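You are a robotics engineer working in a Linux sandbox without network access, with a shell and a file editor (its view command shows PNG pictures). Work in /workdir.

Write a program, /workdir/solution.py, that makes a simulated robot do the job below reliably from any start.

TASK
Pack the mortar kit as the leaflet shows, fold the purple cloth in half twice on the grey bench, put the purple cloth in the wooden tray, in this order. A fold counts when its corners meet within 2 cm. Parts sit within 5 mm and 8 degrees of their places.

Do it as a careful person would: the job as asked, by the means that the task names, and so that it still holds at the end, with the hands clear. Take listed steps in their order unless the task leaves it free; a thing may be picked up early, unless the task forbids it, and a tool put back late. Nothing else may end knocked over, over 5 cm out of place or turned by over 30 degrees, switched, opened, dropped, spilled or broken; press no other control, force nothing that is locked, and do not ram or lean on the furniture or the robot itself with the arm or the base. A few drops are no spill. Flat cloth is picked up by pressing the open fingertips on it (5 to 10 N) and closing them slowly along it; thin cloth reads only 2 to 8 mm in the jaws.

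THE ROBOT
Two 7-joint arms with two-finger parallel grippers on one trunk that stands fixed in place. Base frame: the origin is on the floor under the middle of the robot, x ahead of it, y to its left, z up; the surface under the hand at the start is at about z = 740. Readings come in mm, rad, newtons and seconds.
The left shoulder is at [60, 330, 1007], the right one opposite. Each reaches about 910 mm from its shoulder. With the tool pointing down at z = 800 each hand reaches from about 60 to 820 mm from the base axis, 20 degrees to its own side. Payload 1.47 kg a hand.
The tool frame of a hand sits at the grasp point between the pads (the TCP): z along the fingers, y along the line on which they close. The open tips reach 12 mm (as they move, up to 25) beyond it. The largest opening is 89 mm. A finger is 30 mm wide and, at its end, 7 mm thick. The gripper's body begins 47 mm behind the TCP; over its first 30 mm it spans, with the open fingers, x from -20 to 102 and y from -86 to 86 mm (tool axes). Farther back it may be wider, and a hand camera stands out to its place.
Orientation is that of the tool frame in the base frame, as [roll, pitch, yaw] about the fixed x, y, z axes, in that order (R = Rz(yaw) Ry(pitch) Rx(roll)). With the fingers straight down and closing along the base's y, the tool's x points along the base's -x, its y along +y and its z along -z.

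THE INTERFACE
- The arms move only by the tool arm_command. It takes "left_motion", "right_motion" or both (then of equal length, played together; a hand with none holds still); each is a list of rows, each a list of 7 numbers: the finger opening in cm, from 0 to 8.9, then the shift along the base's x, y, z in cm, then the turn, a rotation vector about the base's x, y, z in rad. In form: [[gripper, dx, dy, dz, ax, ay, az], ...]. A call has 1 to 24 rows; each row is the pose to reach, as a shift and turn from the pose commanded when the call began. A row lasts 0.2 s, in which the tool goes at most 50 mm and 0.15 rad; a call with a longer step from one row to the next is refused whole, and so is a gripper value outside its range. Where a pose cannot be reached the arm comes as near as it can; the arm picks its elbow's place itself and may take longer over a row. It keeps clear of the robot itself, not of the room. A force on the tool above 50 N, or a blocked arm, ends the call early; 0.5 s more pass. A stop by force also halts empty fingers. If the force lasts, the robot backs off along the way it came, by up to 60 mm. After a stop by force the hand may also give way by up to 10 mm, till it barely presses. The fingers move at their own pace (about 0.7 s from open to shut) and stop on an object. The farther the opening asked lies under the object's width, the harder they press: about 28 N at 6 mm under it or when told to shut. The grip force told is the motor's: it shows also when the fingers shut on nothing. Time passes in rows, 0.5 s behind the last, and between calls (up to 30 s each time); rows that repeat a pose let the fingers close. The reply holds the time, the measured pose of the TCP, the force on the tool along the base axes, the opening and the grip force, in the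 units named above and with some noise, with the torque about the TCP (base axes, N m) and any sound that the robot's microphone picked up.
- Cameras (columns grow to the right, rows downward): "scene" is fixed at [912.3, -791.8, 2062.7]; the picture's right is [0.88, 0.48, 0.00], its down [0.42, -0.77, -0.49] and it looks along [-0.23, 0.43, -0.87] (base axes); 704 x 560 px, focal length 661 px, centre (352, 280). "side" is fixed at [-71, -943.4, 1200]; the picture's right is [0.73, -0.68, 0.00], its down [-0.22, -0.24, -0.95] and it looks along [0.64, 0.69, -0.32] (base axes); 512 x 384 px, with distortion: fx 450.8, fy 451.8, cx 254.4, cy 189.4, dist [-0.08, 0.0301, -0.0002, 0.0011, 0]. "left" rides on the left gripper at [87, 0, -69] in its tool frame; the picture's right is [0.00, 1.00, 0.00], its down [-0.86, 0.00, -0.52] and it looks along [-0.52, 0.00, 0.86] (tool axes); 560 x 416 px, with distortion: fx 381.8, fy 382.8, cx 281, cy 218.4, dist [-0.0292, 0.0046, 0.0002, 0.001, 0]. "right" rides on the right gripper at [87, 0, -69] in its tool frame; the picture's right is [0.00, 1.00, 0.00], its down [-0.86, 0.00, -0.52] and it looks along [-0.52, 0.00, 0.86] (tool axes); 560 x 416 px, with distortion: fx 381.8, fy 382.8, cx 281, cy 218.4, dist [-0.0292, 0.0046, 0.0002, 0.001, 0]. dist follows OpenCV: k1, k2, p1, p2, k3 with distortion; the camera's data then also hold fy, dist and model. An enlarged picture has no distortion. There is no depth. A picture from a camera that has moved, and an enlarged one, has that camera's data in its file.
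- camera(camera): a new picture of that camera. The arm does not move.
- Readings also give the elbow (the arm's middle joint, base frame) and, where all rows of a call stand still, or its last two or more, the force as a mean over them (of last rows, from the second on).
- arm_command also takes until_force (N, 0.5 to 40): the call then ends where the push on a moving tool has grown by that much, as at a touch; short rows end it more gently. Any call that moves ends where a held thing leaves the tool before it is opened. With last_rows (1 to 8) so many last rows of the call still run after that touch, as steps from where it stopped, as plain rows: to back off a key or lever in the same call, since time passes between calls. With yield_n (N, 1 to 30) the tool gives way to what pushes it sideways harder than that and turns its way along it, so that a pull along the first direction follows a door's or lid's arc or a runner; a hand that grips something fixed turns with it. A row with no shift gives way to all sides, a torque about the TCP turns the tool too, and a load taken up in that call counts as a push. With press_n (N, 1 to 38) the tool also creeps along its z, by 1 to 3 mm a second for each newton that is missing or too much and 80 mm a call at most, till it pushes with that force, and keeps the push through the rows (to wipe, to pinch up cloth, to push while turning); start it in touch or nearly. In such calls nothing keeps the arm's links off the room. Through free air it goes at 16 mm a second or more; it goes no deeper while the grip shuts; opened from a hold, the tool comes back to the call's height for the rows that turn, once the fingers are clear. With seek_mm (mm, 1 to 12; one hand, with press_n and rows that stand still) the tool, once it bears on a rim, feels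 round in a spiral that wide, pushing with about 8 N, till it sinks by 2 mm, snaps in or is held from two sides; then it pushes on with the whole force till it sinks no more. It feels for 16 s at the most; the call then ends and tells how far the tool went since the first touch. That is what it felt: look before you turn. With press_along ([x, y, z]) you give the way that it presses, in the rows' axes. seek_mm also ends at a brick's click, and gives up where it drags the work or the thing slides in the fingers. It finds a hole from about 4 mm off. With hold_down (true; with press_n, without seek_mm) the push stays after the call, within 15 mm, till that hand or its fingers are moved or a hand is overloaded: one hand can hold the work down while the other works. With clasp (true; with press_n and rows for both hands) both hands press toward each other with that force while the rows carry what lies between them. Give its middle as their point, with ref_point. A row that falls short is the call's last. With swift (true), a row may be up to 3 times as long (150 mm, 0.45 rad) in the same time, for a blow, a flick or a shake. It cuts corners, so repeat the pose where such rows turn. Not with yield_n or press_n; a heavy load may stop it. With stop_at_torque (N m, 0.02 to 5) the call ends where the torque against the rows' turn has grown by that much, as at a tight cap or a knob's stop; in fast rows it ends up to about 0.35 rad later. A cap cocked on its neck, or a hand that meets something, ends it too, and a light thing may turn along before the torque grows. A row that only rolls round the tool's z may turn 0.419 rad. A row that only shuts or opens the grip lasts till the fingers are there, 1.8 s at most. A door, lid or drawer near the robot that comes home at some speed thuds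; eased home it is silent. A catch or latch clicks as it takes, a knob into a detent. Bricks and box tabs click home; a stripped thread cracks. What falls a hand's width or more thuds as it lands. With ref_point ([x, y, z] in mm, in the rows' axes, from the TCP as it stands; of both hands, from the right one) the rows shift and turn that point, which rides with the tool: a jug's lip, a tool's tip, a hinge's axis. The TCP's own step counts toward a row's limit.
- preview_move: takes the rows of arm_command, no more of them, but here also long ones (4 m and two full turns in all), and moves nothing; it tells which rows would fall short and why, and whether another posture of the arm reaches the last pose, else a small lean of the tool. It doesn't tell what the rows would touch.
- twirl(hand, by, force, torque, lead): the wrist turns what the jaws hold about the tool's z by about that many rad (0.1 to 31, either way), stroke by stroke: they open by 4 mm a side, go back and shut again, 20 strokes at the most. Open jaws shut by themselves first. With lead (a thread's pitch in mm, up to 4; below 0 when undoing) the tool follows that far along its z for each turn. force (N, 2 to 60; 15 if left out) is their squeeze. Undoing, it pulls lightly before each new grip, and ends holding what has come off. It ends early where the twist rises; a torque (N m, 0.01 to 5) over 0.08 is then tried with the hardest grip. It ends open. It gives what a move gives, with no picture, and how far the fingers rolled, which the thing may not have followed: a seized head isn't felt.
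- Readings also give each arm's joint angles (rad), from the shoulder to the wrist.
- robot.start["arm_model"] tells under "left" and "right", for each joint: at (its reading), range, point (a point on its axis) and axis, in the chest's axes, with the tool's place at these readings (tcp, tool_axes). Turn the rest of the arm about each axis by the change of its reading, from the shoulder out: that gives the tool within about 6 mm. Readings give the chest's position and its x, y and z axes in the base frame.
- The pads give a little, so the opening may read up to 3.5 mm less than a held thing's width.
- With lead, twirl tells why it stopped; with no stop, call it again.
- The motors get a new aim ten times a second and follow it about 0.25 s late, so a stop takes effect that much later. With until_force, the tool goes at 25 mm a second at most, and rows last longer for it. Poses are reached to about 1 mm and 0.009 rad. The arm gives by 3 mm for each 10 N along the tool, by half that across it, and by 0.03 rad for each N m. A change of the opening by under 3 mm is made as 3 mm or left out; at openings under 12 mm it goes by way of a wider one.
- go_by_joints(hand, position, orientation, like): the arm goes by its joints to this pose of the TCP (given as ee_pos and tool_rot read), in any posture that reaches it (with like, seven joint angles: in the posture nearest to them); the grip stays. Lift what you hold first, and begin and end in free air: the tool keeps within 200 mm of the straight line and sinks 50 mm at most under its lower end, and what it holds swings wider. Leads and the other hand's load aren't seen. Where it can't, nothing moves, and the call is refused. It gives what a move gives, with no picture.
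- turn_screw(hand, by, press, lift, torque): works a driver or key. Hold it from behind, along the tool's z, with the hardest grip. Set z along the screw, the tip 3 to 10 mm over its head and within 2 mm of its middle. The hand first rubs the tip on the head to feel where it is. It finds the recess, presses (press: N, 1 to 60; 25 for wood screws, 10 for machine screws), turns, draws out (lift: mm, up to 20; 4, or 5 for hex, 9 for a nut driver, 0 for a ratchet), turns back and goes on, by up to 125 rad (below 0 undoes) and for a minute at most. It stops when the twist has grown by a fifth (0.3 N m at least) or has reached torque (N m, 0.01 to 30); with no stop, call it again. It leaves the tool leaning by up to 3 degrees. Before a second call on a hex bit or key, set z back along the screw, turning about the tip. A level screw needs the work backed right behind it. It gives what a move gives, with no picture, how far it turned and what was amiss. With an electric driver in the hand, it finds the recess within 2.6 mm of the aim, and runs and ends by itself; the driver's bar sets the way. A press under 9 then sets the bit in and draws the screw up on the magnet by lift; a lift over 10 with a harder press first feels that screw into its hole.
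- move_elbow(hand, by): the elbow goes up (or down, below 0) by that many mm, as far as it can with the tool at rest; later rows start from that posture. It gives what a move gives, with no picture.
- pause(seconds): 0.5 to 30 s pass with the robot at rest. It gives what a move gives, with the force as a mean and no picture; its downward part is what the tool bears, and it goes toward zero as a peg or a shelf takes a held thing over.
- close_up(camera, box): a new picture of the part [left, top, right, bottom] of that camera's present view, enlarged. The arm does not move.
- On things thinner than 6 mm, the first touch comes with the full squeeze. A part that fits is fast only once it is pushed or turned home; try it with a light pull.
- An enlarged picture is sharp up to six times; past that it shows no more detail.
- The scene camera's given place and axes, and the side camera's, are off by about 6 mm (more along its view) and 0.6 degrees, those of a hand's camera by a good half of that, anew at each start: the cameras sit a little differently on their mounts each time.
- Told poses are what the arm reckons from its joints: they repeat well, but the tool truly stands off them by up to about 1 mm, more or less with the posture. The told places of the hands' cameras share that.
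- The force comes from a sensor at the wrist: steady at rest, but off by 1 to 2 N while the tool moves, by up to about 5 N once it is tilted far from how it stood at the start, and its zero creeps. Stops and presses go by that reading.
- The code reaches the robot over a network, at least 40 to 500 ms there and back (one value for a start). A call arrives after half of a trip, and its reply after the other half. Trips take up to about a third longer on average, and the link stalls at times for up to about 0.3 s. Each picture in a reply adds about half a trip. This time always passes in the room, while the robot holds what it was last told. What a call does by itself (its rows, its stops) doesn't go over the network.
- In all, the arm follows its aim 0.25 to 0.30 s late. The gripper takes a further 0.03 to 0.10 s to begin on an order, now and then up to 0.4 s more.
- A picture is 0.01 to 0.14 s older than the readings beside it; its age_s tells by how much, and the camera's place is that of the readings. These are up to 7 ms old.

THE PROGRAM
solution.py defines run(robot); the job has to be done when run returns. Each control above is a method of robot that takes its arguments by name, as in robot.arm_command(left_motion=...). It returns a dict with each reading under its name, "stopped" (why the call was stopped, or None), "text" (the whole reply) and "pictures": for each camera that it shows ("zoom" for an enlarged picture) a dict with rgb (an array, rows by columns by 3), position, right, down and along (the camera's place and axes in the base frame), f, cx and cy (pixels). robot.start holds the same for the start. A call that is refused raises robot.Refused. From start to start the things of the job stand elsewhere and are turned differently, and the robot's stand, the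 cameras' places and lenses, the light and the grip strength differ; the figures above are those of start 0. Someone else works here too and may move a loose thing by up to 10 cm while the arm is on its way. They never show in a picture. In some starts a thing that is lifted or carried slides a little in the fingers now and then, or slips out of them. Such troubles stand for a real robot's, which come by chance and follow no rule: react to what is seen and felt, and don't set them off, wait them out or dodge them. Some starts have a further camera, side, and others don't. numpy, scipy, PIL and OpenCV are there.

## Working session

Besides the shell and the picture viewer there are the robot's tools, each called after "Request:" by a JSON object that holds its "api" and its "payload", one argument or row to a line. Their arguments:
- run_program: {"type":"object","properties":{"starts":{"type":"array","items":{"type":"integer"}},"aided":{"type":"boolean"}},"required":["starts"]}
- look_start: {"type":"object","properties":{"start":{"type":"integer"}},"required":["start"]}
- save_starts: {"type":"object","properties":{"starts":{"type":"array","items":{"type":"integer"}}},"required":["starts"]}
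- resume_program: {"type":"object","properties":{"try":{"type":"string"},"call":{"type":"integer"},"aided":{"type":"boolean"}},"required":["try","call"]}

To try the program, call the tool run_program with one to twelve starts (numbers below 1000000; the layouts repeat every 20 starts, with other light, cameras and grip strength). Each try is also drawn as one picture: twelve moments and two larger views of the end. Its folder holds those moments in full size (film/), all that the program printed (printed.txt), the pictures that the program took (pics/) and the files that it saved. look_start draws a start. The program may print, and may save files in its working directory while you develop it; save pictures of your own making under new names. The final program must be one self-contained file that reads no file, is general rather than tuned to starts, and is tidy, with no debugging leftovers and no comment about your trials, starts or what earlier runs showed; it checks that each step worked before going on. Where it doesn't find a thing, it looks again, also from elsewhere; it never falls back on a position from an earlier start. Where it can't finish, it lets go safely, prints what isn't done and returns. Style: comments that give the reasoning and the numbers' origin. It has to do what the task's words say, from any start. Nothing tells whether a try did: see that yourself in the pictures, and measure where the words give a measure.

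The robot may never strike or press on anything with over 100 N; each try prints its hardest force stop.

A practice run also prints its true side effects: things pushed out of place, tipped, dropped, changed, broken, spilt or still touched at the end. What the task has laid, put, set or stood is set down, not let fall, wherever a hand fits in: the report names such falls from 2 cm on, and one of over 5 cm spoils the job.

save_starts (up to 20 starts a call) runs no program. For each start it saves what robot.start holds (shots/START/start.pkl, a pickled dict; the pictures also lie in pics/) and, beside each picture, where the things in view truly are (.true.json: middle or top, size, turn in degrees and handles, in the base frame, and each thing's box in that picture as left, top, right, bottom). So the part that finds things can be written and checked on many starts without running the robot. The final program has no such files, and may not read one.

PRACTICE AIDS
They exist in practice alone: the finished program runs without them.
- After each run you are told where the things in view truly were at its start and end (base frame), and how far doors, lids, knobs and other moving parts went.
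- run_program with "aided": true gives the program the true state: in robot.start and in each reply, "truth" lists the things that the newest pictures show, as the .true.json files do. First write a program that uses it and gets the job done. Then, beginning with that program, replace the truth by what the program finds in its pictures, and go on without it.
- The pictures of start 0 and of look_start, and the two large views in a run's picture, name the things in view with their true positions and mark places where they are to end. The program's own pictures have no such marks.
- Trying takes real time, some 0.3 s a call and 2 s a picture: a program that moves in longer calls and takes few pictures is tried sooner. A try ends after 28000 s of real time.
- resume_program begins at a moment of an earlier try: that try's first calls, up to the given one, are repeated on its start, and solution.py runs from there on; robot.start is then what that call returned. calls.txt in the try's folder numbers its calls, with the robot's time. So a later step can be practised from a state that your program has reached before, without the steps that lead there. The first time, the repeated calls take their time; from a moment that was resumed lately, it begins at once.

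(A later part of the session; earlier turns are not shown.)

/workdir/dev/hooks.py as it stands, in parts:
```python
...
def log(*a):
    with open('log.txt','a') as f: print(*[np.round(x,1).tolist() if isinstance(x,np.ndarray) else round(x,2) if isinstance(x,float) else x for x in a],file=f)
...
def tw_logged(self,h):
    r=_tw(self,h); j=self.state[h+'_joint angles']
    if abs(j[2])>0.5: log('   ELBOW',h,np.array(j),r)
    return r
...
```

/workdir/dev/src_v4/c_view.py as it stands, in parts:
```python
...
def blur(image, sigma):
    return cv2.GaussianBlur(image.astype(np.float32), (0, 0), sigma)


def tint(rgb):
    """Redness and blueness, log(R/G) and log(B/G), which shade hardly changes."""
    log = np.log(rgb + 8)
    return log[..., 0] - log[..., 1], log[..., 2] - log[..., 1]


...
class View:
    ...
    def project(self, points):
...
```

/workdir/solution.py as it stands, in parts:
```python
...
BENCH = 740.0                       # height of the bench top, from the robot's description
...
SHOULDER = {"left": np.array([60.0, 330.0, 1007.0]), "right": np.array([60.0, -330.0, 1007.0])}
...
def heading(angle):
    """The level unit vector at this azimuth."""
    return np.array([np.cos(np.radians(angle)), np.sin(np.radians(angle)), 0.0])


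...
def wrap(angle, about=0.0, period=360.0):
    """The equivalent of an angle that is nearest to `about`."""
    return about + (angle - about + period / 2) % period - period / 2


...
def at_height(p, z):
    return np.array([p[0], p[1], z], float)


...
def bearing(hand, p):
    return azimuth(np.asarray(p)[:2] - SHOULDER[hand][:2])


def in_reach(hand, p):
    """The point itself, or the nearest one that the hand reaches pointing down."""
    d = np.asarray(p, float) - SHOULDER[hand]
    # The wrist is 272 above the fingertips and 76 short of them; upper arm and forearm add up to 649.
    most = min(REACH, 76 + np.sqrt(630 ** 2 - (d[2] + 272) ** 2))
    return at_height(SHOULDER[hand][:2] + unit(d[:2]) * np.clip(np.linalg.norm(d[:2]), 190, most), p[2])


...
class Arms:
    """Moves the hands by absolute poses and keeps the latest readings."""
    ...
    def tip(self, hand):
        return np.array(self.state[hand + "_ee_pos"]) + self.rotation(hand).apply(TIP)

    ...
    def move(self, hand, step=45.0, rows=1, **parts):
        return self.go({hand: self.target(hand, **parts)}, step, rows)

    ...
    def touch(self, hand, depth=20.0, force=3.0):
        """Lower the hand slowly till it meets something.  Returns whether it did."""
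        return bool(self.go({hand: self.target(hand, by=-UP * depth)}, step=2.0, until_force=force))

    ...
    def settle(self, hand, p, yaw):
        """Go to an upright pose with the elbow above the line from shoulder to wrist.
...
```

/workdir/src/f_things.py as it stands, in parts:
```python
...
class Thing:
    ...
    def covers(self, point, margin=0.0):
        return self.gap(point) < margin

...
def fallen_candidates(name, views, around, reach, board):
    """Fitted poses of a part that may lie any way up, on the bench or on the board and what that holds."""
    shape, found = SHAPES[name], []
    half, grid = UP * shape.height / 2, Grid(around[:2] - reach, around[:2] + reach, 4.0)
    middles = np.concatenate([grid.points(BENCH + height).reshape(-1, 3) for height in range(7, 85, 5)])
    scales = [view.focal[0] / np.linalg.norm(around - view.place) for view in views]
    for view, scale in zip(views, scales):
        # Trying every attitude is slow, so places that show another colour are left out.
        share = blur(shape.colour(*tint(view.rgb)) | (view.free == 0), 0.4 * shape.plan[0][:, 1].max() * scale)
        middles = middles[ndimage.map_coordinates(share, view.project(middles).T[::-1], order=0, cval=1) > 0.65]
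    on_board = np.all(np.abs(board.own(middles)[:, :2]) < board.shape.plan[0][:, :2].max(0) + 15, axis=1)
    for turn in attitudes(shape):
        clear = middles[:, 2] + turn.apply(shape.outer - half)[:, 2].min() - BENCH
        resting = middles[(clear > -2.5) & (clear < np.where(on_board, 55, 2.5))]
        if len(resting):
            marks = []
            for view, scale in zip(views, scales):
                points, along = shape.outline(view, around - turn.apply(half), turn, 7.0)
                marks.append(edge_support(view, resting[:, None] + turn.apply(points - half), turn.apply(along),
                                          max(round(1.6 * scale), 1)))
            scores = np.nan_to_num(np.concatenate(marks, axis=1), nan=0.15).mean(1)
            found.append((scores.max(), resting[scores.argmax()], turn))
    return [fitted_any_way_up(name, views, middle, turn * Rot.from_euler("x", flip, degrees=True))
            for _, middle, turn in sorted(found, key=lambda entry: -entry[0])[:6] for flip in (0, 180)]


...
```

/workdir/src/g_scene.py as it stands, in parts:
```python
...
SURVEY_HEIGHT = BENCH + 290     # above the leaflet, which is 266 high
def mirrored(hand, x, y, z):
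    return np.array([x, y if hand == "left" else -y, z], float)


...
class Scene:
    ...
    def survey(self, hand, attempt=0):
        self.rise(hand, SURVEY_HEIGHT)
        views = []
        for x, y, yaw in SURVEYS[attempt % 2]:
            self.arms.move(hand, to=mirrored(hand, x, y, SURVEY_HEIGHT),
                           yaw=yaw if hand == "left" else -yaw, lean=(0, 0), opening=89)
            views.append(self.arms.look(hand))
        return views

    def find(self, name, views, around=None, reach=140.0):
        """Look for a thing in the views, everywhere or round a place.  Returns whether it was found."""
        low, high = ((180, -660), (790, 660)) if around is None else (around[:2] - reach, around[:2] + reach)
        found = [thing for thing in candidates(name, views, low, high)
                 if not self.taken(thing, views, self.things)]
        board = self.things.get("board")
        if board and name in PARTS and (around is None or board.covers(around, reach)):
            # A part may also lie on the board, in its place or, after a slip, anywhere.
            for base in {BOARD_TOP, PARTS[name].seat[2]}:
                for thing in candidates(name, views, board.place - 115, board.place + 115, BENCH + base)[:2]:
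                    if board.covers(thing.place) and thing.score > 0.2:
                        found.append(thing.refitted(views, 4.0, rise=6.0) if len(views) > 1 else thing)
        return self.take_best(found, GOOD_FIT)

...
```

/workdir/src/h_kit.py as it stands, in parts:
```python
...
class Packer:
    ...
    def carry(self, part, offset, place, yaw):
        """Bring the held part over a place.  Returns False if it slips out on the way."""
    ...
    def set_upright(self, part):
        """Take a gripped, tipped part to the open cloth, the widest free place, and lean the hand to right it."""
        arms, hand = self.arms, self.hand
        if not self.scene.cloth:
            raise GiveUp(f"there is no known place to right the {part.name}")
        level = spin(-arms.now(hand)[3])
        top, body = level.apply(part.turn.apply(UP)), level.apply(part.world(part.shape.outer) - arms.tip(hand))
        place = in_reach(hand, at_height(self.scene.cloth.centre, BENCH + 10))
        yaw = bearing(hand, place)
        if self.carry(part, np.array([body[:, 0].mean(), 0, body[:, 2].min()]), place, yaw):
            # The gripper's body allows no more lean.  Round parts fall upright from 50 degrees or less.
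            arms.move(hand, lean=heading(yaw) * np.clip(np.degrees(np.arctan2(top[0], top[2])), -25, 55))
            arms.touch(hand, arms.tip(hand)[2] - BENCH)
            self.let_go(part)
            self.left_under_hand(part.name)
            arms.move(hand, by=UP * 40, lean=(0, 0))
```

```bash
cd /workdir && python - <<'E'
def sub(f,a,b):
    s=open(f).read(); assert s.count(a)==1,(f,a,s.count(a)); open(f,'w').write(s.replace(a,b))
sub('src/f_things.py','''    for view, scale in zip(views, scales):
        # Trying every attitude is slow, so places that show another colour are left out.
        share = blur(shape.colour(*tint(view.rgb)) | (view.free == 0), 0.4 * shape.plan[0][:, 1].max() * scale)
        middles = middles[ndimage.map_coordinates(share, view.project(middles).T[::-1], order=0, cval=1) > 0.65]
''','''    # Trying every attitude is slow, so places of another colour are left out.  One view may be edge-on.
    shares = [ndimage.map_coordinates(
        blur(shape.colour(*tint(view.rgb)) | (view.free == 0), 0.4 * shape.plan[0][:, 1].max() * scale),
        view.project(middles).T[::-1], order=0, cval=1) for view, scale in zip(views, scales)]
    middles = middles[(np.min(shares, axis=0) > 0.3) & (np.median(shares, axis=0) > 0.6)]
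''')
sub('src/f_things.py','''        resting = middles[(clear > -2.5) & (clear < np.where(on_board, 55, 2.5))]
''','''        # OpenCV's remap takes 32766 rows at most; the highest places, which come last, are the least likely.
        resting = middles[(clear > -2.5) & (clear < np.where(on_board, 55, 2.5))][:32000]
''')
sub('src/g_scene.py','''if board.covers(thing.place) and thing.score > 0.2:''','''if board.covers(thing.place, 6.0) and thing.score > 0.2:''')
E
time python my/t3.py '085_*' '(18[0124] cover)'
```

```text
180 cover 141: d 1 tilt 140 sc 0.49 rk 5 false 0.30 59s [0.89 0.52 0.85]
181 cover 66: d 1 tilt 66 sc 0.56 rk 6 false 0.22 39s [0.85 0.51 0.68]
182 cover 140: d 1 tilt 140 sc 0.53 rk 9 false 0.31 51s [0.93 0.82 0.5 ]
184 cover 141: d 1 tilt 140 sc 0.50 rk 0 false 0.35 38s [0.92 0.44 0.68]
real	1m38.802s
user	3m0.125s
sys	0m4.581s
```

View /workdir/my/m.png

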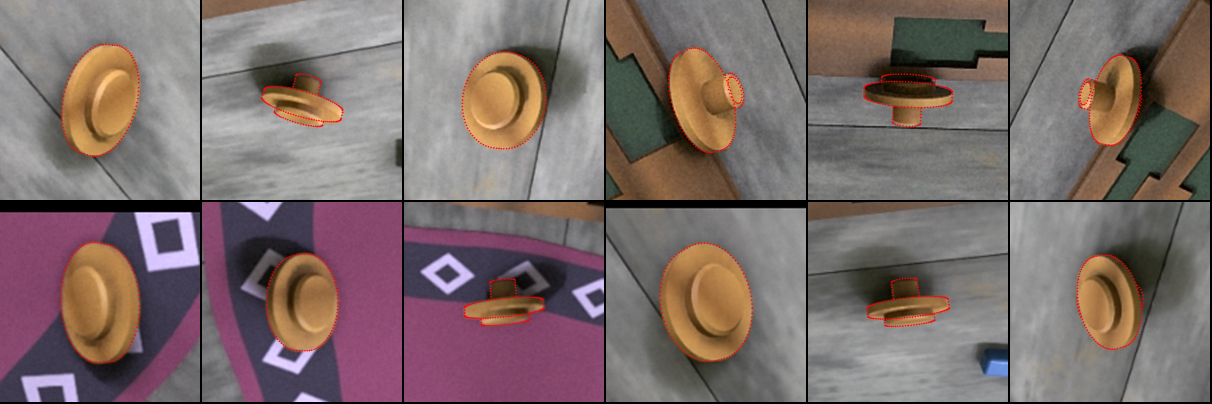

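```bash
cd /workdir && grep STOP runs/085_start180/log.txt | cut -c100-; grep -c STOP runs/08[0-3]_*/log.txt 2>/dev/null | grep -v ":0" | head; grep -h "blocked" runs/*/log.txt | cut -c1-250 | sort | uniq | tail -8; ls runs/085_start180/film | head -20
```

```text
ommanded pos ('left', [451.0, 365.0, 1030.0], [400.0, 330.0, 1030.0, -120.0], [1.6, -1.1, -1.0, 2.0, -0.9, 1.8, -0.6])
mmanded pose ('left', [452.0, 366.0, 1031.0], [640.0, 250.0, 1030.0, -30.0], [1.5, -1.0, -1.0, 2.0, -0.8, 1.7, -0.7])
runs/080_start129/log.txt:1
runs/080_start130/log.txt:2
runs/081_start146/log.txt:1
runs/081_start149/log.txt:1
STOP 139.4 stopped in row 9 (left hand): the arm was blocked (forearm on something outside); the commanded pose ('left', [496.0, 399.0, 1032.0], [400.0, 330.0, 1030.0, -120.0], [1.6, -0.9, -1.2, 1.9, -0.8, 1.7, -0.1])
STOP 452.3 stopped in row 15 (left hand): the arm was blocked (forearm on something outside); the commanded pos ('left', [451.0, 365.0, 1030.0], [400.0, 330.0, 1030.0, -120.0], [1.6, -1.1, -1.0, 2.0, -0.9, 1.8, -0.6])
STOP 454.1 stopped in row 2 (left hand): the arm was blocked (forearm on something outside); the commanded pose ('left', [452.0, 366.0, 1031.0], [640.0, 250.0, 1030.0, -30.0], [1.5, -1.0, -1.0, 2.0, -0.8, 1.7, -0.7])
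STOP 549.1 stopped in row 15 (left hand): the arm was blocked (forearm on something outside); the commanded pos ('left', [468.0, 403.0, 864.0], [470.0, 429.0, 817.0, -37.0], [1.4, -0.8, -1.4, 2.3, -0.8, 1.2, -0.1])
STOP 551.3 stopped in row 5 (left hand): the arm was blocked (forearm on something outside); the commanded pose ('left', [474.0, 422.0, 810.0], [477.0, 424.0, 768.0, -36.0], [1.5, -0.8, -1.6, 2.3, -0.9, 1.1, -0.2])
STOP 554.3 stopped in row 8 (left hand): the arm was blocked (forearm on something outside); the commanded pose ('left', [473.0, 419.0, 779.0], [477.0, 424.0, 747.0, -36.0], [1.6, -0.8, -1.7, 2.3, -1.0, 1.0, -0.1])
STOP 555.2 stopped in row 1 (left hand): the arm was blocked (forearm on something outside); the commanded pose ('left', [472.0, 420.0, 779.0], [473.0, 419.0, 814.0, -36.0], [1.5, -0.8, -1.7, 2.3, -1.0, 1.0, -0.1])
STOP 559.8 stopped in row 3 (left hand): the arm was blocked (forearm on something outside); the commanded pose ('left', [475.0, 422.0, 772.0], [477.0, 425.0, 768.0, -36.0], [1.6, -0.7, -1.8, 2.3, -1.0, 0.9, -0.2])
00_0s.png
01_19s.png
02_83s.png
03_105s.png
04_169s.png
05_204s.png
06_285s.png
07_368s.png
08_484s.png
09_595s.png
10_750s.png
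11_882s.png
```

View /workdir/runs/085_start180/film.png

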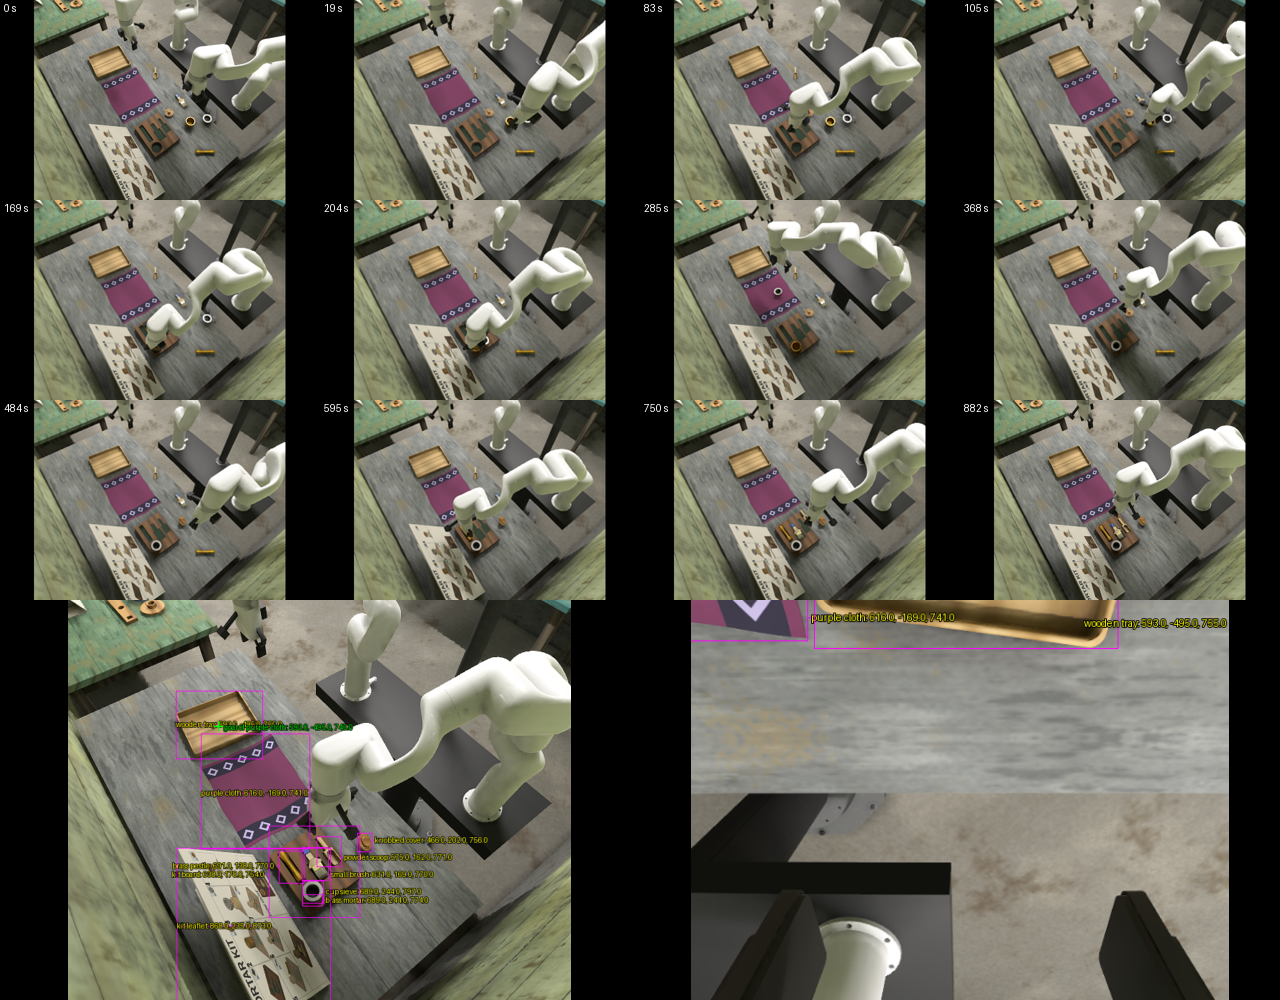

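```bash
cd /workdir && python - <<'E'
def sub(f,a,b):
    s=open(f).read(); assert s.count(a)==1,(f,a,s.count(a)); open(f,'w').write(s.replace(a,b))
sub('src/g_scene.py','''            self.arms.move(hand, to=mirrored(hand, x, y, SURVEY_HEIGHT),
                           yaw=yaw if hand == "left" else -yaw, lean=(0, 0), opening=89)
''','''            # Rows that turn the wrist this far and this high would swing the elbow out toward the wall.
            self.arms.settle(hand, mirrored(hand, x, y, SURVEY_HEIGHT), yaw if hand == "left" else -yaw)
            self.arms.move(hand, opening=89)
''')
sub('src/h_kit.py','''        place = in_reach(hand, at_height(self.scene.cloth.centre, BENCH + 10))
        yaw = bearing(hand, place)
        if self.carry(part, np.array([body[:, 0].mean(), 0, body[:, 2].min()]), place, yaw):
            # The gripper's body allows no more lean.  Round parts fall upright from 50 degrees or less.
            arms.move(hand, lean=heading(yaw) * np.clip(np.degrees(np.arctan2(top[0], top[2])), -25, 55))
            arms.touch(hand, arms.tip(hand)[2] - BENCH)
''','''        place = in_reach(hand, at_height(self.scene.cloth.centre, BENCH + 25))
        yaw, tilt = bearing(hand, place), wrap(np.degrees(np.arctan2(top[0], top[2])), 90)
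        if self.carry(part, np.array([body[:, 0].mean(), 0, body[:, 2].min()]), place, yaw):
            # Round parts fall upright from 50 degrees or less.  Past a lean of 55 the gripper's body keeps
            # the part up to 15 off the bench, so only an overturned one gets more; it may take two goes.
            lean = np.clip(tilt, -25, 55 if tilt < 105 else 75)
            arms.move(hand, lean=heading(yaw) * lean)
            body_below = 56 * np.sin(np.radians(lean)) - 68 * np.cos(np.radians(lean))
            arms.touch(hand, arms.tip(hand)[2] - BENCH - max(body_below + 5, 0))
''')
E
cat >> dev/hooks.py <<'E'
ELB={'left':[0,0],'right':[0,0]}
_pl3=Arms.play
def play_elbow(self,paths,**o):
    r=_pl3(self,paths,**o)
    import inspect
    for h in paths:
        e=np.array(self.state[h+'_elbow']); y=abs(e[1]); side=abs((e-SHOULDER[h])@heading(bearing(h,self.tip(h))+90))
        if y>max(ELB[h][0]+10,480) or side>max(ELB[h][1]+10,170):
            ELB[h]=[max(y,ELB[h][0]),max(side,ELB[h][1])]
            log('   FAR',h,round(self.state['t']),'y',round(y),'side',round(side),np.array(self.state[h+'_joint angles']),[f.function for f in inspect.stack()[1:8] if f.function not in ('g','go_logged','go','move','through','play_slow','play_logged')][:3])
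    return r
Arms.play=play_elbow
E
sed -i 's/    if abs(j\[2\])>0.5: log/    if r: log/' dev/hooks.py
cat src/*.py dev/hooks.py dev/chooks.py > solution.py; python -m py_compile solution.py; grep -n "def set_upright" -A24 src/h_kit.py
```

```text
348:    def set_upright(self, part):
349-        """Take a gripped, tipped part to the open cloth, the widest free place, and lean the hand to right it."""
350-        arms, hand = self.arms, self.hand
351-        if not self.scene.cloth:
352-            raise GiveUp(f"there is no known place to right the {part.name}")
353-        level = spin(-arms.now(hand)[3])
354-        top, body = level.apply(part.turn.apply(UP)), level.apply(part.world(part.shape.outer) - arms.tip(hand))
355-        place = in_reach(hand, at_height(self.scene.cloth.centre, BENCH + 25))
356-        yaw, tilt = bearing(hand, place), wrap(np.degrees(np.arctan2(top[0], top[2])), 90)
357-        if self.carry(part, np.array([body[:, 0].mean(), 0, body[:, 2].min()]), place, yaw):
358-            # Round parts fall upright from 50 degrees or less.  Past a lean of 55 the gripper's body keeps
359-            # the part up to 15 off the bench, so only an overturned one gets more; it may take two goes.
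360-            lean = np.clip(tilt, -25, 55 if tilt < 105 else 75)
361-            arms.move(hand, lean=heading(yaw) * lean)
362-            body_below = 56 * np.sin(np.radians(lean)) - 68 * np.cos(np.radians(lean))
363-            arms.touch(hand, arms.tip(hand)[2] - BENCH - max(body_below + 5, 0))
364-            self.let_go(part)
365-            self.left_under_hand(part.name)
366-            arms.move(hand, by=UP * 40, lean=(0, 0))
367-
368-
```

Request:
{"api": "run_program", "payload": {
  "starts": [188,189,190,191,192,193,194,195,196,197,198,200],
  "aided": true
}}

```text
start 188: the program ran to its end; ended at 597 s after 268 calls; force stops 0; side effects: none; picture: runs/086_start188/film.png
truly, at the start (base frame, mm): brass mortar middle [469.0, 489.0, 762.0], turned 50.0 degrees; cup sieve middle [410.0, 322.0, 754.0], turned 80.0 degrees; knobbed cover middle [425.0, 239.0, 754.0], turned 88.0 degrees; brass pestle middle [389.0, 463.0, 751.0], turned -92.0 degrees; small brush middle [337.0, 242.0, 747.0], turned 85.0 degrees; powder scoop middle [335.0, 117.0, 748.0], turned -145.0 degrees; purple cloth middle [578.0, -1.0, 741.0], its own corners [[412.0, -170.0, 741.0], [693.0, -200.0, 741.0], [738.0, 160.0, 741.0], [456.0, 191.0, 741.0]], 100% lying open; grey bench top [620.0, 0.0, 740.0], turned -90.0 degrees; wipe tray top [612.0, -380.0, 745.0], turned -97.0 degrees; kit board middle [587.0, 328.0, 754.0], turned -90.0 degrees; wooden tray middle [612.0, -380.0, 755.0], turned -97.0 degrees
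truly, at the end (base frame, mm): brass mortar middle [636.0, 394.0, 774.0], turned 55.0 degrees; cup sieve middle [637.0, 394.0, 797.0], turned 20.0 degrees; knobbed cover middle [637.0, 394.0, 818.0], turned 88.0 degrees; brass pestle middle [640.0, 288.0, 770.0], turned 90.0 degrees; small brush middle [578.0, 319.0, 770.0], turned -90.0 degrees; powder scoop middle [524.0, 310.0, 771.0], turned -90.0 degrees; purple cloth middle [614.0, -382.0, 750.0], its own corners [[694.0, -306.0, 756.0], [691.0, -306.0, 753.0], [693.0, -305.0, 748.0], [691.0, -310.0, 746.0]], 27% lying open; grey bench top [620.0, 0.0, 740.0], turned -90.0 degrees; wipe tray top [612.0, -381.0, 745.0], turned -97.0 degrees; wooden tray middle [612.0, -381.0, 755.0], turned -97.0 degrees; kit board middle [587.0, 328.0, 754.0], turned -90.0 degrees
The job is done.

start 189: the program ran to its end; ended at 647 s after 262 calls; force stops 0; side effects: none; picture: runs/086_start189/film.png
truly, at the start (base frame, mm): brass mortar middle [372.0, 303.0, 762.0], turned 136.0 degrees; cup sieve middle [449.0, 218.0, 754.0], turned 92.0 degrees; knobbed cover middle [430.0, 101.0, 754.0], turned 107.0 degrees; brass pestle middle [331.0, 64.0, 751.0], turned -134.0 degrees; small brush middle [325.0, 182.0, 747.0], turned -137.0 degrees; powder scoop middle [343.0, -82.0, 748.0], turned -172.0 degrees; purple cloth middle [566.0, -169.0, 741.0], its own corners [[407.0, -345.0, 741.0], [689.0, -363.0, 741.0], [717.0, 0.0, 741.0], [434.0, 17.0, 741.0]], 100% lying open; grey bench top [620.0, -150.0, 740.0], turned -90.0 degrees; wipe tray top [432.0, -495.0, 745.0], turned -95.0 degrees; kit board middle [587.0, 178.0, 754.0], turned -90.0 degrees; wooden tray middle [432.0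, -495.0, 755.0], turned -95.0 degrees
truly, at the end (base frame, mm): brass mortar middle [637.0, 244.0, 774.0], turned 136.0 degrees; cup sieve middle [637.0, 245.0, 797.0], turned 17.0 degrees; knobbed cover middle [637.0, 244.0, 818.0], turned 107.0 degrees; brass pestle middle [640.0, 138.0, 770.0], turned -92.0 degrees; small brush middle [578.0, 169.0, 770.0], turned -90.0 degrees; powder scoop middle [524.0, 159.0, 771.0], turned -90.0 degrees; purple cloth middle [429.0, -496.0, 750.0], its own corners [[502.0, -416.0, 756.0], [498.0, -413.0, 752.0], [502.0, -412.0, 748.0], [501.0, -417.0, 746.0]], 27% lying open; grey bench top [620.0, -150.0, 740.0], turned -90.0 degrees; wipe tray top [432.0, -495.0, 745.0], turned -95.0 degrees; wooden tray middle [432.0, -495.0, 755.0], turned -95.0 degrees; kit board middle [587.0, 178.0, 754.0], turned -90.0 degrees
The job is done.

start 190: the program ran to its end; ended at 743 s after 298 calls; force stops 0; side effects: none; picture: runs/086_start190/film.png
truly, at the start (base frame, mm): brass mortar middle [491.0, 503.0, 762.0], turned 29.0 degrees; cup sieve middle [357.0, 312.0, 754.0], turned -93.0 degrees; knobbed cover middle [399.0, 228.0, 754.0], turned 104.0 degrees; brass pestle middle [344.0, 501.0, 751.0], turned -179.0 degrees; small brush middle [277.0, 216.0, 747.0], turned -86.0 degrees; powder scoop middle [311.0, 83.0, 748.0], turned 82.0 degrees; purple cloth middle [524.0, -45.0, 741.0], its own corners [[366.0, -222.0, 741.0], [649.0, -238.0, 741.0], [675.0, 124.0, 741.0], [393.0, 140.0, 741.0]], 100% lying open; grey bench top [570.0, -50.0, 740.0], turned -90.0 degrees; wipe tray top [448.0, -407.0, 745.0], turned -102.0 degrees; kit board middle [537.0, 278.0, 754.0], turned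 -90.0 degrees; kit leaflet middle [803.0, 294.0, 873.0], turned -95.0 degrees; wooden tray middle [448.0, -407.0, 755.0], turned -102.0 degrees
truly, at the end (base frame, mm): brass mortar middle [587.0, 345.0, 774.0], turned 36.0 degrees; cup sieve middle [587.0, 345.0, 797.0], turned -93.0 degrees; knobbed cover middle [586.0, 344.0, 818.0], turned 104.0 degrees; brass pestle middle [590.0, 240.0, 770.0], turned 90.0 degrees; small brush middle [528.0, 269.0, 770.0], turned -90.0 degrees; powder scoop middle [475.0, 262.0, 771.0], turned -90.0 degrees; purple cloth middle [444.0, -405.0, 750.0], its own corners [[527.0, -335.0, 759.0], [524.0, -331.0, 753.0], [527.0, -331.0, 748.0], [525.0, -336.0, 746.0]], 27% lying open; grey bench top [570.0, -50.0, 740.0], turned -90.0 degrees; wipe tray top [448.0, -407.0, 745.0], turned -102.0 degrees; wooden tray middle [448.0, -407.0, 755.0], turned -102.0 degrees; kit board middle [537.0, 278.0, 754.0], turned -90.0 degrees
The job is done.

start 191: the program ran to its end; ended at 497 s after 242 calls; force stops 0; side effects: none; picture: runs/086_start191/film.png
truly, at the start (base frame, mm): brass mortar middle [505.0, 438.0, 762.0], turned -14.0 degrees; cup sieve middle [451.0, 250.0, 754.0], turned 93.0 degrees; knobbed cover middle [494.0, 169.0, 754.0], turned 78.0 degrees; brass pestle middle [390.0, 366.0, 751.0], turned 113.0 degrees; small brush middle [383.0, 151.0, 747.0], turned -135.0 degrees; powder scoop middle [375.0, -72.0, 748.0], turned -90.0 degrees; purple cloth middle [626.0, -127.0, 741.0], its own corners [[454.0, -291.0, 741.0], [735.0, -329.0, 741.0], [789.0, 30.0, 741.0], [508.0, 68.0, 741.0]], 100% lying open; grey bench top [670.0, -100.0, 740.0], turned -90.0 degrees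; wipe tray top [521.0, -460.0, 745.0], turned -89.0 degrees; kit board middle [637.0, 228.0, 754.0], turned -90.0 degrees; wooden tray middle [521.0, -460.0, 755.0], turned -89.0 degrees
truly, at the end (base frame, mm): brass mortar middle [686.0, 294.0, 774.0], turned -14.0 degrees; cup sieve middle [686.0, 294.0, 797.0], turned 93.0 degrees; knobbed cover middle [687.0, 295.0, 818.0], turned 78.0 degrees; brass pestle middle [690.0, 189.0, 770.0], turned 90.0 degrees; small brush middle [629.0, 220.0, 770.0], turned -90.0 degrees; powder scoop middle [574.0, 209.0, 771.0], turned -90.0 degrees; purple cloth middle [520.0, -461.0, 750.0], its own corners [[591.0, -379.0, 758.0], [587.0, -380.0, 750.0], [592.0, -375.0, 748.0], [590.0, -383.0, 746.0]], 28% lying open; grey bench top [670.0, -100.0, 740.0], turned -90.0 degrees; wipe tray top [521.0, -460.0, 745.0], turned -89.0 degrees; wooden tray middle [521.0, -460.0, 755.0], turned -89.0 degrees; kit board middle [637.0, 228.0, 754.0], turned -90.0 degrees
The job is done.

start 192: the program ran to its end; ended at 573 s after 263 calls; force stops 0; side effects: none; picture: runs/086_start192/film.png
truly, at the start (base frame, mm): brass mortar middle [585.0, 513.0, 762.0], turned 56.0 degrees; cup sieve middle [554.0, 341.0, 754.0], turned 91.0 degrees; knobbed cover middle [540.0, 223.0, 754.0], turned 62.0 degrees; brass pestle middle [431.0, 375.0, 751.0], turned -65.0 degrees; small brush middle [423.0, 216.0, 747.0], turned 9.0 degrees; powder scoop middle [458.0, 86.0, 748.0], turned -91.0 degrees; purple cloth middle [676.0, -19.0, 741.0], its own corners [[524.0, -201.0, 741.0], [807.0, -208.0, 741.0], [822.0, 155.0, 741.0], [539.0, 162.0, 741.0]], 100% lying open; grey bench top [720.0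, 0.0, 740.0], turned -90.0 degrees; wipe tray top [681.0, -400.0, 745.0], turned -93.0 degrees; kit board middle [687.0, 328.0, 754.0], turned -90.0 degrees
truly, at the end (base frame, mm): brass mortar middle [737.0, 395.0, 774.0], turned 56.0 degrees; cup sieve middle [737.0, 394.0, 797.0], turned 91.0 degrees; knobbed cover middle [737.0, 395.0, 818.0], turned 62.0 degrees; brass pestle middle [740.0, 289.0, 770.0], turned -89.0 degrees; small brush middle [678.0, 319.0, 770.0], turned -90.0 degrees; powder scoop middle [624.0, 310.0, 771.0], turned -90.0 degrees; purple cloth middle [678.0, -403.0, 750.0], its own corners [[736.0, -311.0, 757.0], [735.0, -311.0, 750.0], [737.0, -309.0, 748.0], [739.0, -319.0, 746.0]], 27% lying open; grey bench top [720.0, 0.0, 740.0], turned -90.0 degrees; wipe tray top [681.0, -400.0, 745.0], turned -93.0 degrees; wooden tray middle [681.0, -400.0, 755.0], turned -93.0 degrees; kit board middle [687.0, 327.0, 754.0], turned -90.0 degrees
The job is done.

start 193: the program ran to its end; ended at 525 s after 239 calls; force stops 0; side effects: none; picture: runs/086_start193/film.png
truly, at the start (base frame, mm): brass mortar middle [377.0, 415.0, 762.0], turned 178.0 degrees; cup sieve middle [390.0, 298.0, 754.0], turned 89.0 degrees; knobbed cover middle [388.0, 495.0, 754.0], turned 169.0 degrees; brass pestle middle [250.0, 411.0, 751.0], turned 95.0 degrees; small brush middle [314.0, 242.0, 747.0], turned -103.0 degrees; powder scoop middle [241.0, 251.0, 748.0], turned -79.0 degrees; purple cloth middle [517.0, 7.0, 741.0], its own corners [[343.0, -155.0, 741.0], [623.0, -197.0, 741.0], [682.0, 162.0, 741.0], [402.0, 203.0, 741.0]], 100% lying open; grey bench top [570.0, 0.0, 740.0], turned -90.0 degrees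; wipe tray top [551.0, -394.0, 745.0], turned -105.0 degrees; kit board middle [537.0, 328.0, 754.0], turned -90.0 degrees; kit leaflet middle [800.0, 321.0, 873.0], turned -88.0 degrees; wooden tray middle [551.0, -394.0, 755.0], turned -105.0 degrees
truly, at the end (base frame, mm): brass mortar middle [587.0, 394.0, 774.0], turned 178.0 degrees; cup sieve middle [587.0, 395.0, 797.0], turned 30.0 degrees; knobbed cover middle [587.0, 394.0, 818.0], turned 169.0 degrees; brass pestle middle [590.0, 289.0, 770.0], turned -90.0 degrees; small brush middle [527.0, 320.0, 770.0], turned -90.0 degrees; powder scoop middle [475.0, 309.0, 771.0], turned -89.0 degrees; purple cloth middle [546.0, -393.0, 750.0], its own corners [[632.0, -328.0, 760.0], [627.0, -321.0, 751.0], [630.0, -321.0, 748.0], [628.0, -327.0, 746.0]], 27% lying open; grey bench top [570.0, 0.0, 740.0], turned -90.0 degrees; wipe tray top [551.0, -394.0, 745.0], turned -105.0 degrees; wooden tray middle [551.0, -394.0, 755.0], turned -105.0 degrees; kit board middle [537.0, 328.0, 754.0], turned -90.0 degrees
The job is done.

start 194: the program ran to its end; ended at 524 s after 238 calls; force stops 0; side effects: none; picture: runs/086_start194/film.png
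truly, at the start (base frame, mm): brass mortar middle [638.0, 470.0, 762.0], turned 99.0 degrees; cup sieve middle [415.0, 199.0, 754.0], turned -25.0 degrees; knobbed cover middle [399.0, 486.0, 754.0], turned -56.0 degrees; brass pestle middle [493.0, 373.0, 751.0], turned 80.0 degrees; small brush middle [528.0, 205.0, 747.0], turned 165.0 degrees; powder scoop middle [429.0, -18.0, 748.0], turned 137.0 degrees; purple cloth middle [665.0, -69.0, 741.0], its own corners [[506.0, -246.0, 741.0], [789.0, -263.0, 741.0], [817.0, 99.0, 741.0], [534.0, 117.0, 741.0]], 100% lying open; grey bench top [720.0, -50.0, 740.0], turned -90.0 degrees; wipe tray top [718.0, -461.0, 745.0], turned -103.0 degrees; kit board middle [687.0, 278.0, 754.0], turned -90.0 degrees
truly, at the end (base frame, mm): brass mortar middle [737.0, 344.0, 774.0], turned 99.0 degrees; cup sieve middle [737.0, 344.0, 797.0], turned -25.0 degrees; knobbed cover middle [738.0, 344.0, 818.0], turned -56.0 degrees; brass pestle middle [740.0, 238.0, 770.0], turned -90.0 degrees; small brush middle [677.0, 269.0, 770.0], turned -90.0 degrees; powder scoop middle [625.0, 258.0, 771.0], turned -90.0 degrees; purple cloth middle [720.0, -461.0, 750.0], its own corners [[805.0, -392.0, 757.0], [800.0, -387.0, 751.0], [802.0, -388.0, 748.0], [800.0, -394.0, 746.0]], 27% lying open; grey bench top [720.0, -50.0, 740.0], turned -90.0 degrees; wipe tray top [718.0, -461.0, 745.0], turned -103.0 degrees; wooden tray middle [718.0, -461.0, 755.0], turned -103.0 degrees; kit board middle [687.0, 278.0, 754.0], turned -90.0 degrees
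The job is done.

start 195: the program ran to its end; ended at 488 s after 238 calls; force stops 0; side effects: none; picture: runs/086_start195/film.png
truly, at the start (base frame, mm): brass mortar middle [337.0, 468.0, 762.0], turned -6.0 degrees; cup sieve middle [515.0, 455.0, 754.0], turned 116.0 degrees; knobbed cover middle [415.0, 151.0, 754.0], turned 178.0 degrees; brass pestle middle [416.0, 332.0, 751.0], turned 128.0 degrees; small brush middle [305.0, 149.0, 747.0], turned 94.0 degrees; powder scoop middle [379.0, 33.0, 748.0], turned 115.0 degrees; purple cloth middle [564.0, -79.0, 741.0], its own corners [[403.0, -253.0, 741.0], [685.0, -274.0, 741.0], [718.0, 87.0, 741.0], [436.0, 108.0, 741.0]], 100% lying open; grey bench top [620.0, -50.0, 740.0], turned -90.0 degrees; wipe tray top [545.0, -454.0, 745.0], turned -119.0 degrees; kit board middle [587.0, 278.0, 754.0], turned -90.0 degrees
truly, at the end (base frame, mm): brass mortar middle [637.0, 344.0, 774.0], turned -6.0 degrees; cup sieve middle [637.0, 343.0, 797.0], turned 118.0 degrees; knobbed cover middle [637.0, 343.0, 818.0], turned 178.0 degrees; brass pestle middle [640.0, 239.0, 770.0], turned 90.0 degrees; small brush middle [578.0, 268.0, 770.0], turned -90.0 degrees; powder scoop middle [525.0, 261.0, 771.0], turned -90.0 degrees; purple cloth middle [541.0, -450.0, 750.0], its own corners [[640.0, -408.0, 758.0], [638.0, -401.0, 752.0], [641.0, -402.0, 748.0], [638.0, -406.0, 746.0]], 27% lying open; grey bench top [620.0, -50.0, 740.0], turned -90.0 degrees; wipe tray top [545.0, -454.0, 745.0], turned -119.0 degrees; wooden tray middle [545.0, -454.0, 755.0], turned -119.0 degrees; kit board middle [587.0, 277.0, 754.0], turned -90.0 degrees
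The job is done.

start 196: the program ran to its end; ended at 517 s after 249 calls; force stops 0; side effects: none; picture: runs/086_start196/film.png
truly, at the start (base frame, mm): brass mortar middle [458.0, 472.0, 762.0], turned -68.0 degrees; cup sieve middle [437.0, 280.0, 754.0], turned 90.0 degrees; knobbed cover middle [346.0, 174.0, 754.0], turned 167.0 degrees; brass pestle middle [378.0, 336.0, 751.0], turned 83.0 degrees; small brush middle [292.0, 335.0, 747.0], turned 119.0 degrees; powder scoop middle [369.0, 0.0, 748.0], turned -2.0 degrees; purple cloth middle [578.0, -48.0, 741.0], its own corners [[411.0, -216.0, 741.0], [692.0, -248.0, 741.0], [738.0, 113.0, 741.0], [457.0, 144.0, 741.0]], 100% lying open; grey bench top [620.0, -50.0, 740.0], turned -90.0 degrees; wipe tray top [618.0, -420.0, 745.0], turned -105.0 degrees; kit board middle [587.0, 278.0, 754.0], turned -90.0 degrees; wooden tray middle [618.0, -420.0, 755.0], turned -105.0 degrees
truly, at the end (base frame, mm): brass mortar middle [638.0, 343.0, 774.0], turned -68.0 degrees; cup sieve middle [637.0, 344.0, 797.0], turned 31.0 degrees; knobbed cover middle [637.0, 344.0, 818.0], turned 167.0 degrees; brass pestle middle [640.0, 240.0, 770.0], turned -90.0 degrees; small brush middle [579.0, 270.0, 770.0], turned -91.0 degrees; powder scoop middle [526.0, 260.0, 771.0], turned -90.0 degrees; purple cloth middle [607.0, -421.0, 750.0], its own corners [[691.0, -350.0, 757.0], [680.0, -340.0, 753.0], [679.0, -338.0, 748.0], [677.0, -341.0, 746.0]], 27% lying open; grey bench top [620.0, -50.0, 740.0], turned -90.0 degrees; wipe tray top [618.0, -420.0, 745.0], turned -105.0 degrees; wooden tray middle [618.0, -420.0, 755.0], turned -105.0 degrees; kit board middle [587.0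, 278.0, 754.0], turned -90.0 degrees
The job is done.

start 197: the program ran to its end; ended at 591 s after 251 calls; force stops 0; side effects: none; picture: runs/086_start197/film.png
truly, at the start (base frame, mm): brass mortar middle [390.0, 411.0, 762.0], turned 37.0 degrees; cup sieve middle [493.0, 411.0, 754.0], turned 82.0 degrees; knobbed cover middle [485.0, 306.0, 754.0], turned 95.0 degrees; brass pestle middle [371.0, 556.0, 751.0], turned -144.0 degrees; small brush middle [385.0, 299.0, 747.0], turned -51.0 degrees; powder scoop middle [411.0, 108.0, 748.0], turned 49.0 degrees; purple cloth middle [636.0, 29.0, 741.0], its own corners [[483.0, -152.0, 741.0], [766.0, -161.0, 741.0], [783.0, 202.0, 741.0], [499.0, 210.0, 741.0]], 100% lying open; grey bench top [670.0, 50.0, 740.0], turned -90.0 degrees; wipe tray top [672.0, -351.0, 745.0], turned -74.0 degrees; kit board middle [637.0, 378.0, 754.0], turned -90.0 degrees
truly, at the end (base frame, mm): brass mortar middle [687.0, 444.0, 774.0], turned 37.0 degrees; cup sieve middle [687.0, 444.0, 797.0], turned 23.0 degrees; knobbed cover middle [687.0, 445.0, 818.0], turned 95.0 degrees; brass pestle middle [688.0, 339.0, 770.0], turned -91.0 degrees; small brush middle [629.0, 369.0, 770.0], turned -90.0 degrees; powder scoop middle [576.0, 358.0, 771.0], turned -90.0 degrees; purple cloth middle [672.0, -350.0, 750.0], its own corners [[711.0, -251.0, 758.0], [706.0, -247.0, 752.0], [710.0, -246.0, 748.0], [710.0, -252.0, 746.0]], 27% lying open; grey bench top [670.0, 50.0, 740.0], turned -90.0 degrees; wipe tray top [672.0, -351.0, 745.0], turned -74.0 degrees; wooden tray middle [672.0, -351.0, 755.0], turned -74.0 degrees; kit board middle [637.0, 377.0, 754.0], turned -90.0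 degrees
The job is done.

start 198: the program ran to its end; ended at 625 s after 263 calls; force stops 0; side effects: none; picture: runs/086_start198/film.png
truly, at the start (base frame, mm): brass mortar middle [508.0, 440.0, 762.0], turned -49.0 degrees; cup sieve middle [313.0, 455.0, 754.0], turned 15.0 degrees; knobbed cover middle [275.0, 67.0, 754.0], turned 180.0 degrees; brass pestle middle [352.0, 337.0, 751.0], turned 118.0 degrees; small brush middle [373.0, 164.0, 747.0], turned -122.0 degrees; powder scoop middle [304.0, -77.0, 748.0], turned -157.0 degrees; purple cloth middle [515.0, -119.0, 741.0], its own corners [[357.0, -295.0, 741.0], [639.0, -313.0, 741.0], [667.0, 50.0, 741.0], [384.0, 67.0, 741.0]], 100% lying open; grey bench top [570.0, -100.0, 740.0], turned -90.0 degrees; wipe tray top [411.0, -502.0, 745.0], turned -66.0 degrees; kit board middle [537.0, 228.0, 754.0], turned -90.0 degrees; kit leaflet middle [753.0, 283.0, 873.0], turned -94.0 degrees; wooden tray middle [411.0, -502.0, 755.0], turned -66.0 degrees
truly, at the end (base frame, mm): brass mortar middle [587.0, 293.0, 774.0], turned -49.0 degrees; cup sieve middle [587.0, 294.0, 797.0], turned 11.0 degrees; knobbed cover middle [587.0, 294.0, 818.0], turned 179.0 degrees; brass pestle middle [590.0, 190.0, 770.0], turned 90.0 degrees; small brush middle [528.0, 220.0, 770.0], turned -89.0 degrees; powder scoop middle [476.0, 209.0, 771.0], turned -90.0 degrees; purple cloth middle [412.0, -500.0, 750.0], its own corners [[444.0, -397.0, 756.0], [440.0, -396.0, 751.0], [443.0, -393.0, 748.0], [444.0, -399.0, 746.0]], 27% lying open; grey bench top [570.0, -100.0, 740.0], turned -90.0 degrees; wipe tray top [411.0, -502.0, 745.0], turned -66.0 degrees; wooden tray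 middle [411.0, -502.0, 755.0], turned -66.0 degrees; kit board middle [537.0, 228.0, 754.0], turned -90.0 degrees; kit leaflet middle [753.0, 283.0, 873.0], turned -94.0 degrees
The job is done.

start 200: the program ran to its end; ended at 491 s after 245 calls; force stops 0; side effects: none; picture: runs/086_start200/film.png
truly, at the start (base frame, mm): brass mortar middle [434.0, 241.0, 762.0], turned 142.0 degrees; cup sieve middle [331.0, 285.0, 754.0], turned 136.0 degrees; knobbed cover middle [491.0, 108.0, 754.0], turned -13.0 degrees; brass pestle middle [478.0, 424.0, 751.0], turned -36.0 degrees; small brush middle [374.0, 84.0, 747.0], turned -93.0 degrees; powder scoop middle [374.0, -205.0, 748.0], turned -124.0 degrees; purple cloth middle [616.0, -169.0, 741.0], its own corners [[457.0, -345.0, 741.0], [739.0, -363.0, 741.0], [767.0, 0.0, 741.0], [484.0, 17.0, 741.0]], 100% lying open; grey bench top [670.0, -150.0, 740.0], turned -90.0 degrees; wipe tray top [593.0, -495.0, 745.0], turned -97.0 degrees; kit board middle [637.0, 178.0, 754.0], turned -90.0 degrees
truly, at the end (base frame, mm): brass mortar middle [688.0, 245.0, 774.0], turned 142.0 degrees; cup sieve middle [687.0, 245.0, 797.0], turned 136.0 degrees; knobbed cover middle [687.0, 245.0, 818.0], turned -13.0 degrees; brass pestle middle [690.0, 139.0, 770.0], turned -90.0 degrees; small brush middle [629.0, 169.0, 770.0], turned -90.0 degrees; powder scoop middle [574.0, 161.0, 771.0], turned -90.0 degrees; purple cloth middle [592.0, -493.0, 750.0], its own corners [[668.0, -414.0, 756.0], [665.0, -412.0, 751.0], [668.0, -410.0, 747.0], [667.0, -418.0, 746.0]], 27% lying open; grey bench top [670.0, -150.0, 740.0], turned -90.0 degrees; wipe tray top [593.0, -495.0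, 745.0], turned -97.0 degrees; wooden tray middle [593.0, -495.0, 755.0], turned -97.0 degrees
The job is done.
```

```bash
cd /workdir; for s in 188 189 190 191 192 193 194 195 196 197 198 200; do echo "== $s"; grep -E "LIES|find_fallen|drag_clear|set_upright|STOP|ELBOW|FAR|NOT FOUND" runs/086_start$s/log.txt | cut -c1-170; done; echo; grep -A40 "strip_place" runs/086_start196/log.txt | grep -v touch | cut -c1-200
```

```text
== 188
STOP 137.9 stopped in row 7 (left hand): the held thing left the tool; the commanded pose is now the measured o ('left', [484.0, 367.0, 795.0], [636.0, 394.0, 824.0, -90.
STOP 327.2 stopped in row 16 (left hand): the held thing left the tool; the commanded pose is now the measured  ('left', [475.0, 323.0, 791.0], [525.0, 323.0, 787.0, 90.0
== 189
STOP 279.5 stopped in row 11 (left hand): the held thing left the tool; the commanded pose is now the measured  ('left', [477.0, 145.0, 791.0], [578.0, 144.0, 785.0, 90.0
== 190
STOP 124.6 stopped in row 11 (left hand): the held thing left the tool; the commanded pose is now the measured  ('left', [587.0, 395.0, 812.0], [587.0, 345.0, 812.0, -90.
STOP 291.8 stopped in row 7 (left hand): the held thing left the tool; the commanded pose is now the measured o ('left', [397.0, 400.0, 792.0], [590.0, 241.0, 792.0, -90.
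== 191
== 192
STOP 258.8 stopped in row 15 (left hand): the held thing left the tool; the commanded pose is now the measured  ('left', [566.0, 292.0, 787.0], [678.0, 293.0, 784.0, -90.
== 193
   FAR left 288 y 523 side 147 [0.9, -0.9, -0.9, 3.2, -0.9, 0.9, 2.7] ['approach', 'pick', 'pack']
   FAR left 289 y 536 side 169 [1.0, -0.9, -1.1, 3.1, -1.1, 0.9, 2.8] ['pick', 'pack', 'pack_all']
   FAR left 296 y 524 side 195 [1.7, -0.8, -1.7, 2.4, -1.0, 1.0, 2.3] ['carry', 'place', 'pack']
   ELBOW left [1.7, -0.7, -1.6, 2.4, -0.9, 1.0, 2.3] True
== 194
== 195
== 196
== 197
STOP 262.9 stopped in row 7 (left hand): the held thing left the tool; the commanded pose is now the measured o ('left', [493.0, 332.0, 767.0], [628.0, 345.0, 783.0, 90.0
== 198
STOP 156.1 stopped in row 10 (left hand): the held thing left the tool; the commanded pose is now the measured  ('left', [465.0, 426.0, 767.0], [587.0, 294.0, 824.0, -90.
   FAR right 484 y 152 side 173 [-1.4, -0.7, 1.0, 2.3, -2.5, -1.3, 0.9] ['rise', 'see_ends', 'first_fold']
== 200

340 strip_place [560.0, -56.2] from [574.5, -51.2] front 257.78
   has_moved False 1.0
   has_moved False 1.0
355 pinch [2.4, 2.4]
379 see seen [495.2, -52.8] yaw -0.39 size 139 365 sq 0.97 gaps [2, 6, 2] [2, 5, 1] err [[-3, -1], [1, 2]]
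387 see seen [492.8, -53.0] yaw -0.24 size 142 365 sq 0.95 gaps [2, 6, 2] [2, 5, 1] err [[-3, -1], [-1, 2]]
   has_moved False 1.0
398 pinch [6.4]
429 see seen [494.5, 40.8] yaw -1.27 size 146 181 sq 0.94 SPREAD 12 [[1, 6, 10], [1, 6, 6], [2, 5, 2]] err [-2.1, 2.7] nose -178.9
   hem_ends 18 exposure 0.5
   hem_ends 90 exposure 11.5
   hem_ends 90 exposure 11.5
443 draw_flap 90
445 see seen [493.5, 43.2] yaw -2.23 size 146 180 sq 0.95 SPREAD 13 [[2, 8, 10], [2, 7, 5], [3, 6, 2]] err [-1.9, 4.7] nose -179.35
   hem_ends 18 exposure -0.5
   hem_ends 90 exposure 7.5
   hem_ends 18 exposure -0.5
   band 54.86
447 even_up True
451 find tray err [-0.6, 0.1, 0.0] 0.51 z 740.0 tilt 0 score 0.6
456 see seen [493.5, 43.2] yaw -2.23 size 146 180 sq 0.94 SPREAD 13 [[2, 8, 10], [2, 7, 5], [3, 6, 2]] err [-1.9, 4.7] nose -179.08
   has_moved False 5.0
478 nip 3.2 [-0.1, 0.5, 0.4, 2.2, 1.4, 0.7, -0.9]
493 find tray err [-0.7, 0.4, 0.0] 0.48 z 740.0 tilt 0 score 0.51
496 see seen [600.2, -420.5] yaw -9.19 size 150 172 sq 0.92 SPREAD 20 [[15, -7, 11], [3, 1, 7], [1, 3, 2]] err [7.1, -4.7] nose -179.49
   hem_ends 18 exposure 11.5
   hem_ends 18 exposure 11.5
   band 53.09
498 even_up True
509 move_board board err [0.5, -0.8, 0.0] -0.02 z 740.0 tilt 0 score 1.0
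509 measure_board board err [0.5, -0.8, 0.0] -0.02 z 740.0 tilt 0 score 1.0 [1.0, 0.0, 3.8]
509 seated True [0.3, -0.2, 0.7]
509 seated True [0.0, 0.4, 1.4]
509 seated True [1.1, 0.9, 0.7]
509 seated True [0.7, 1.6, -0.3]
```

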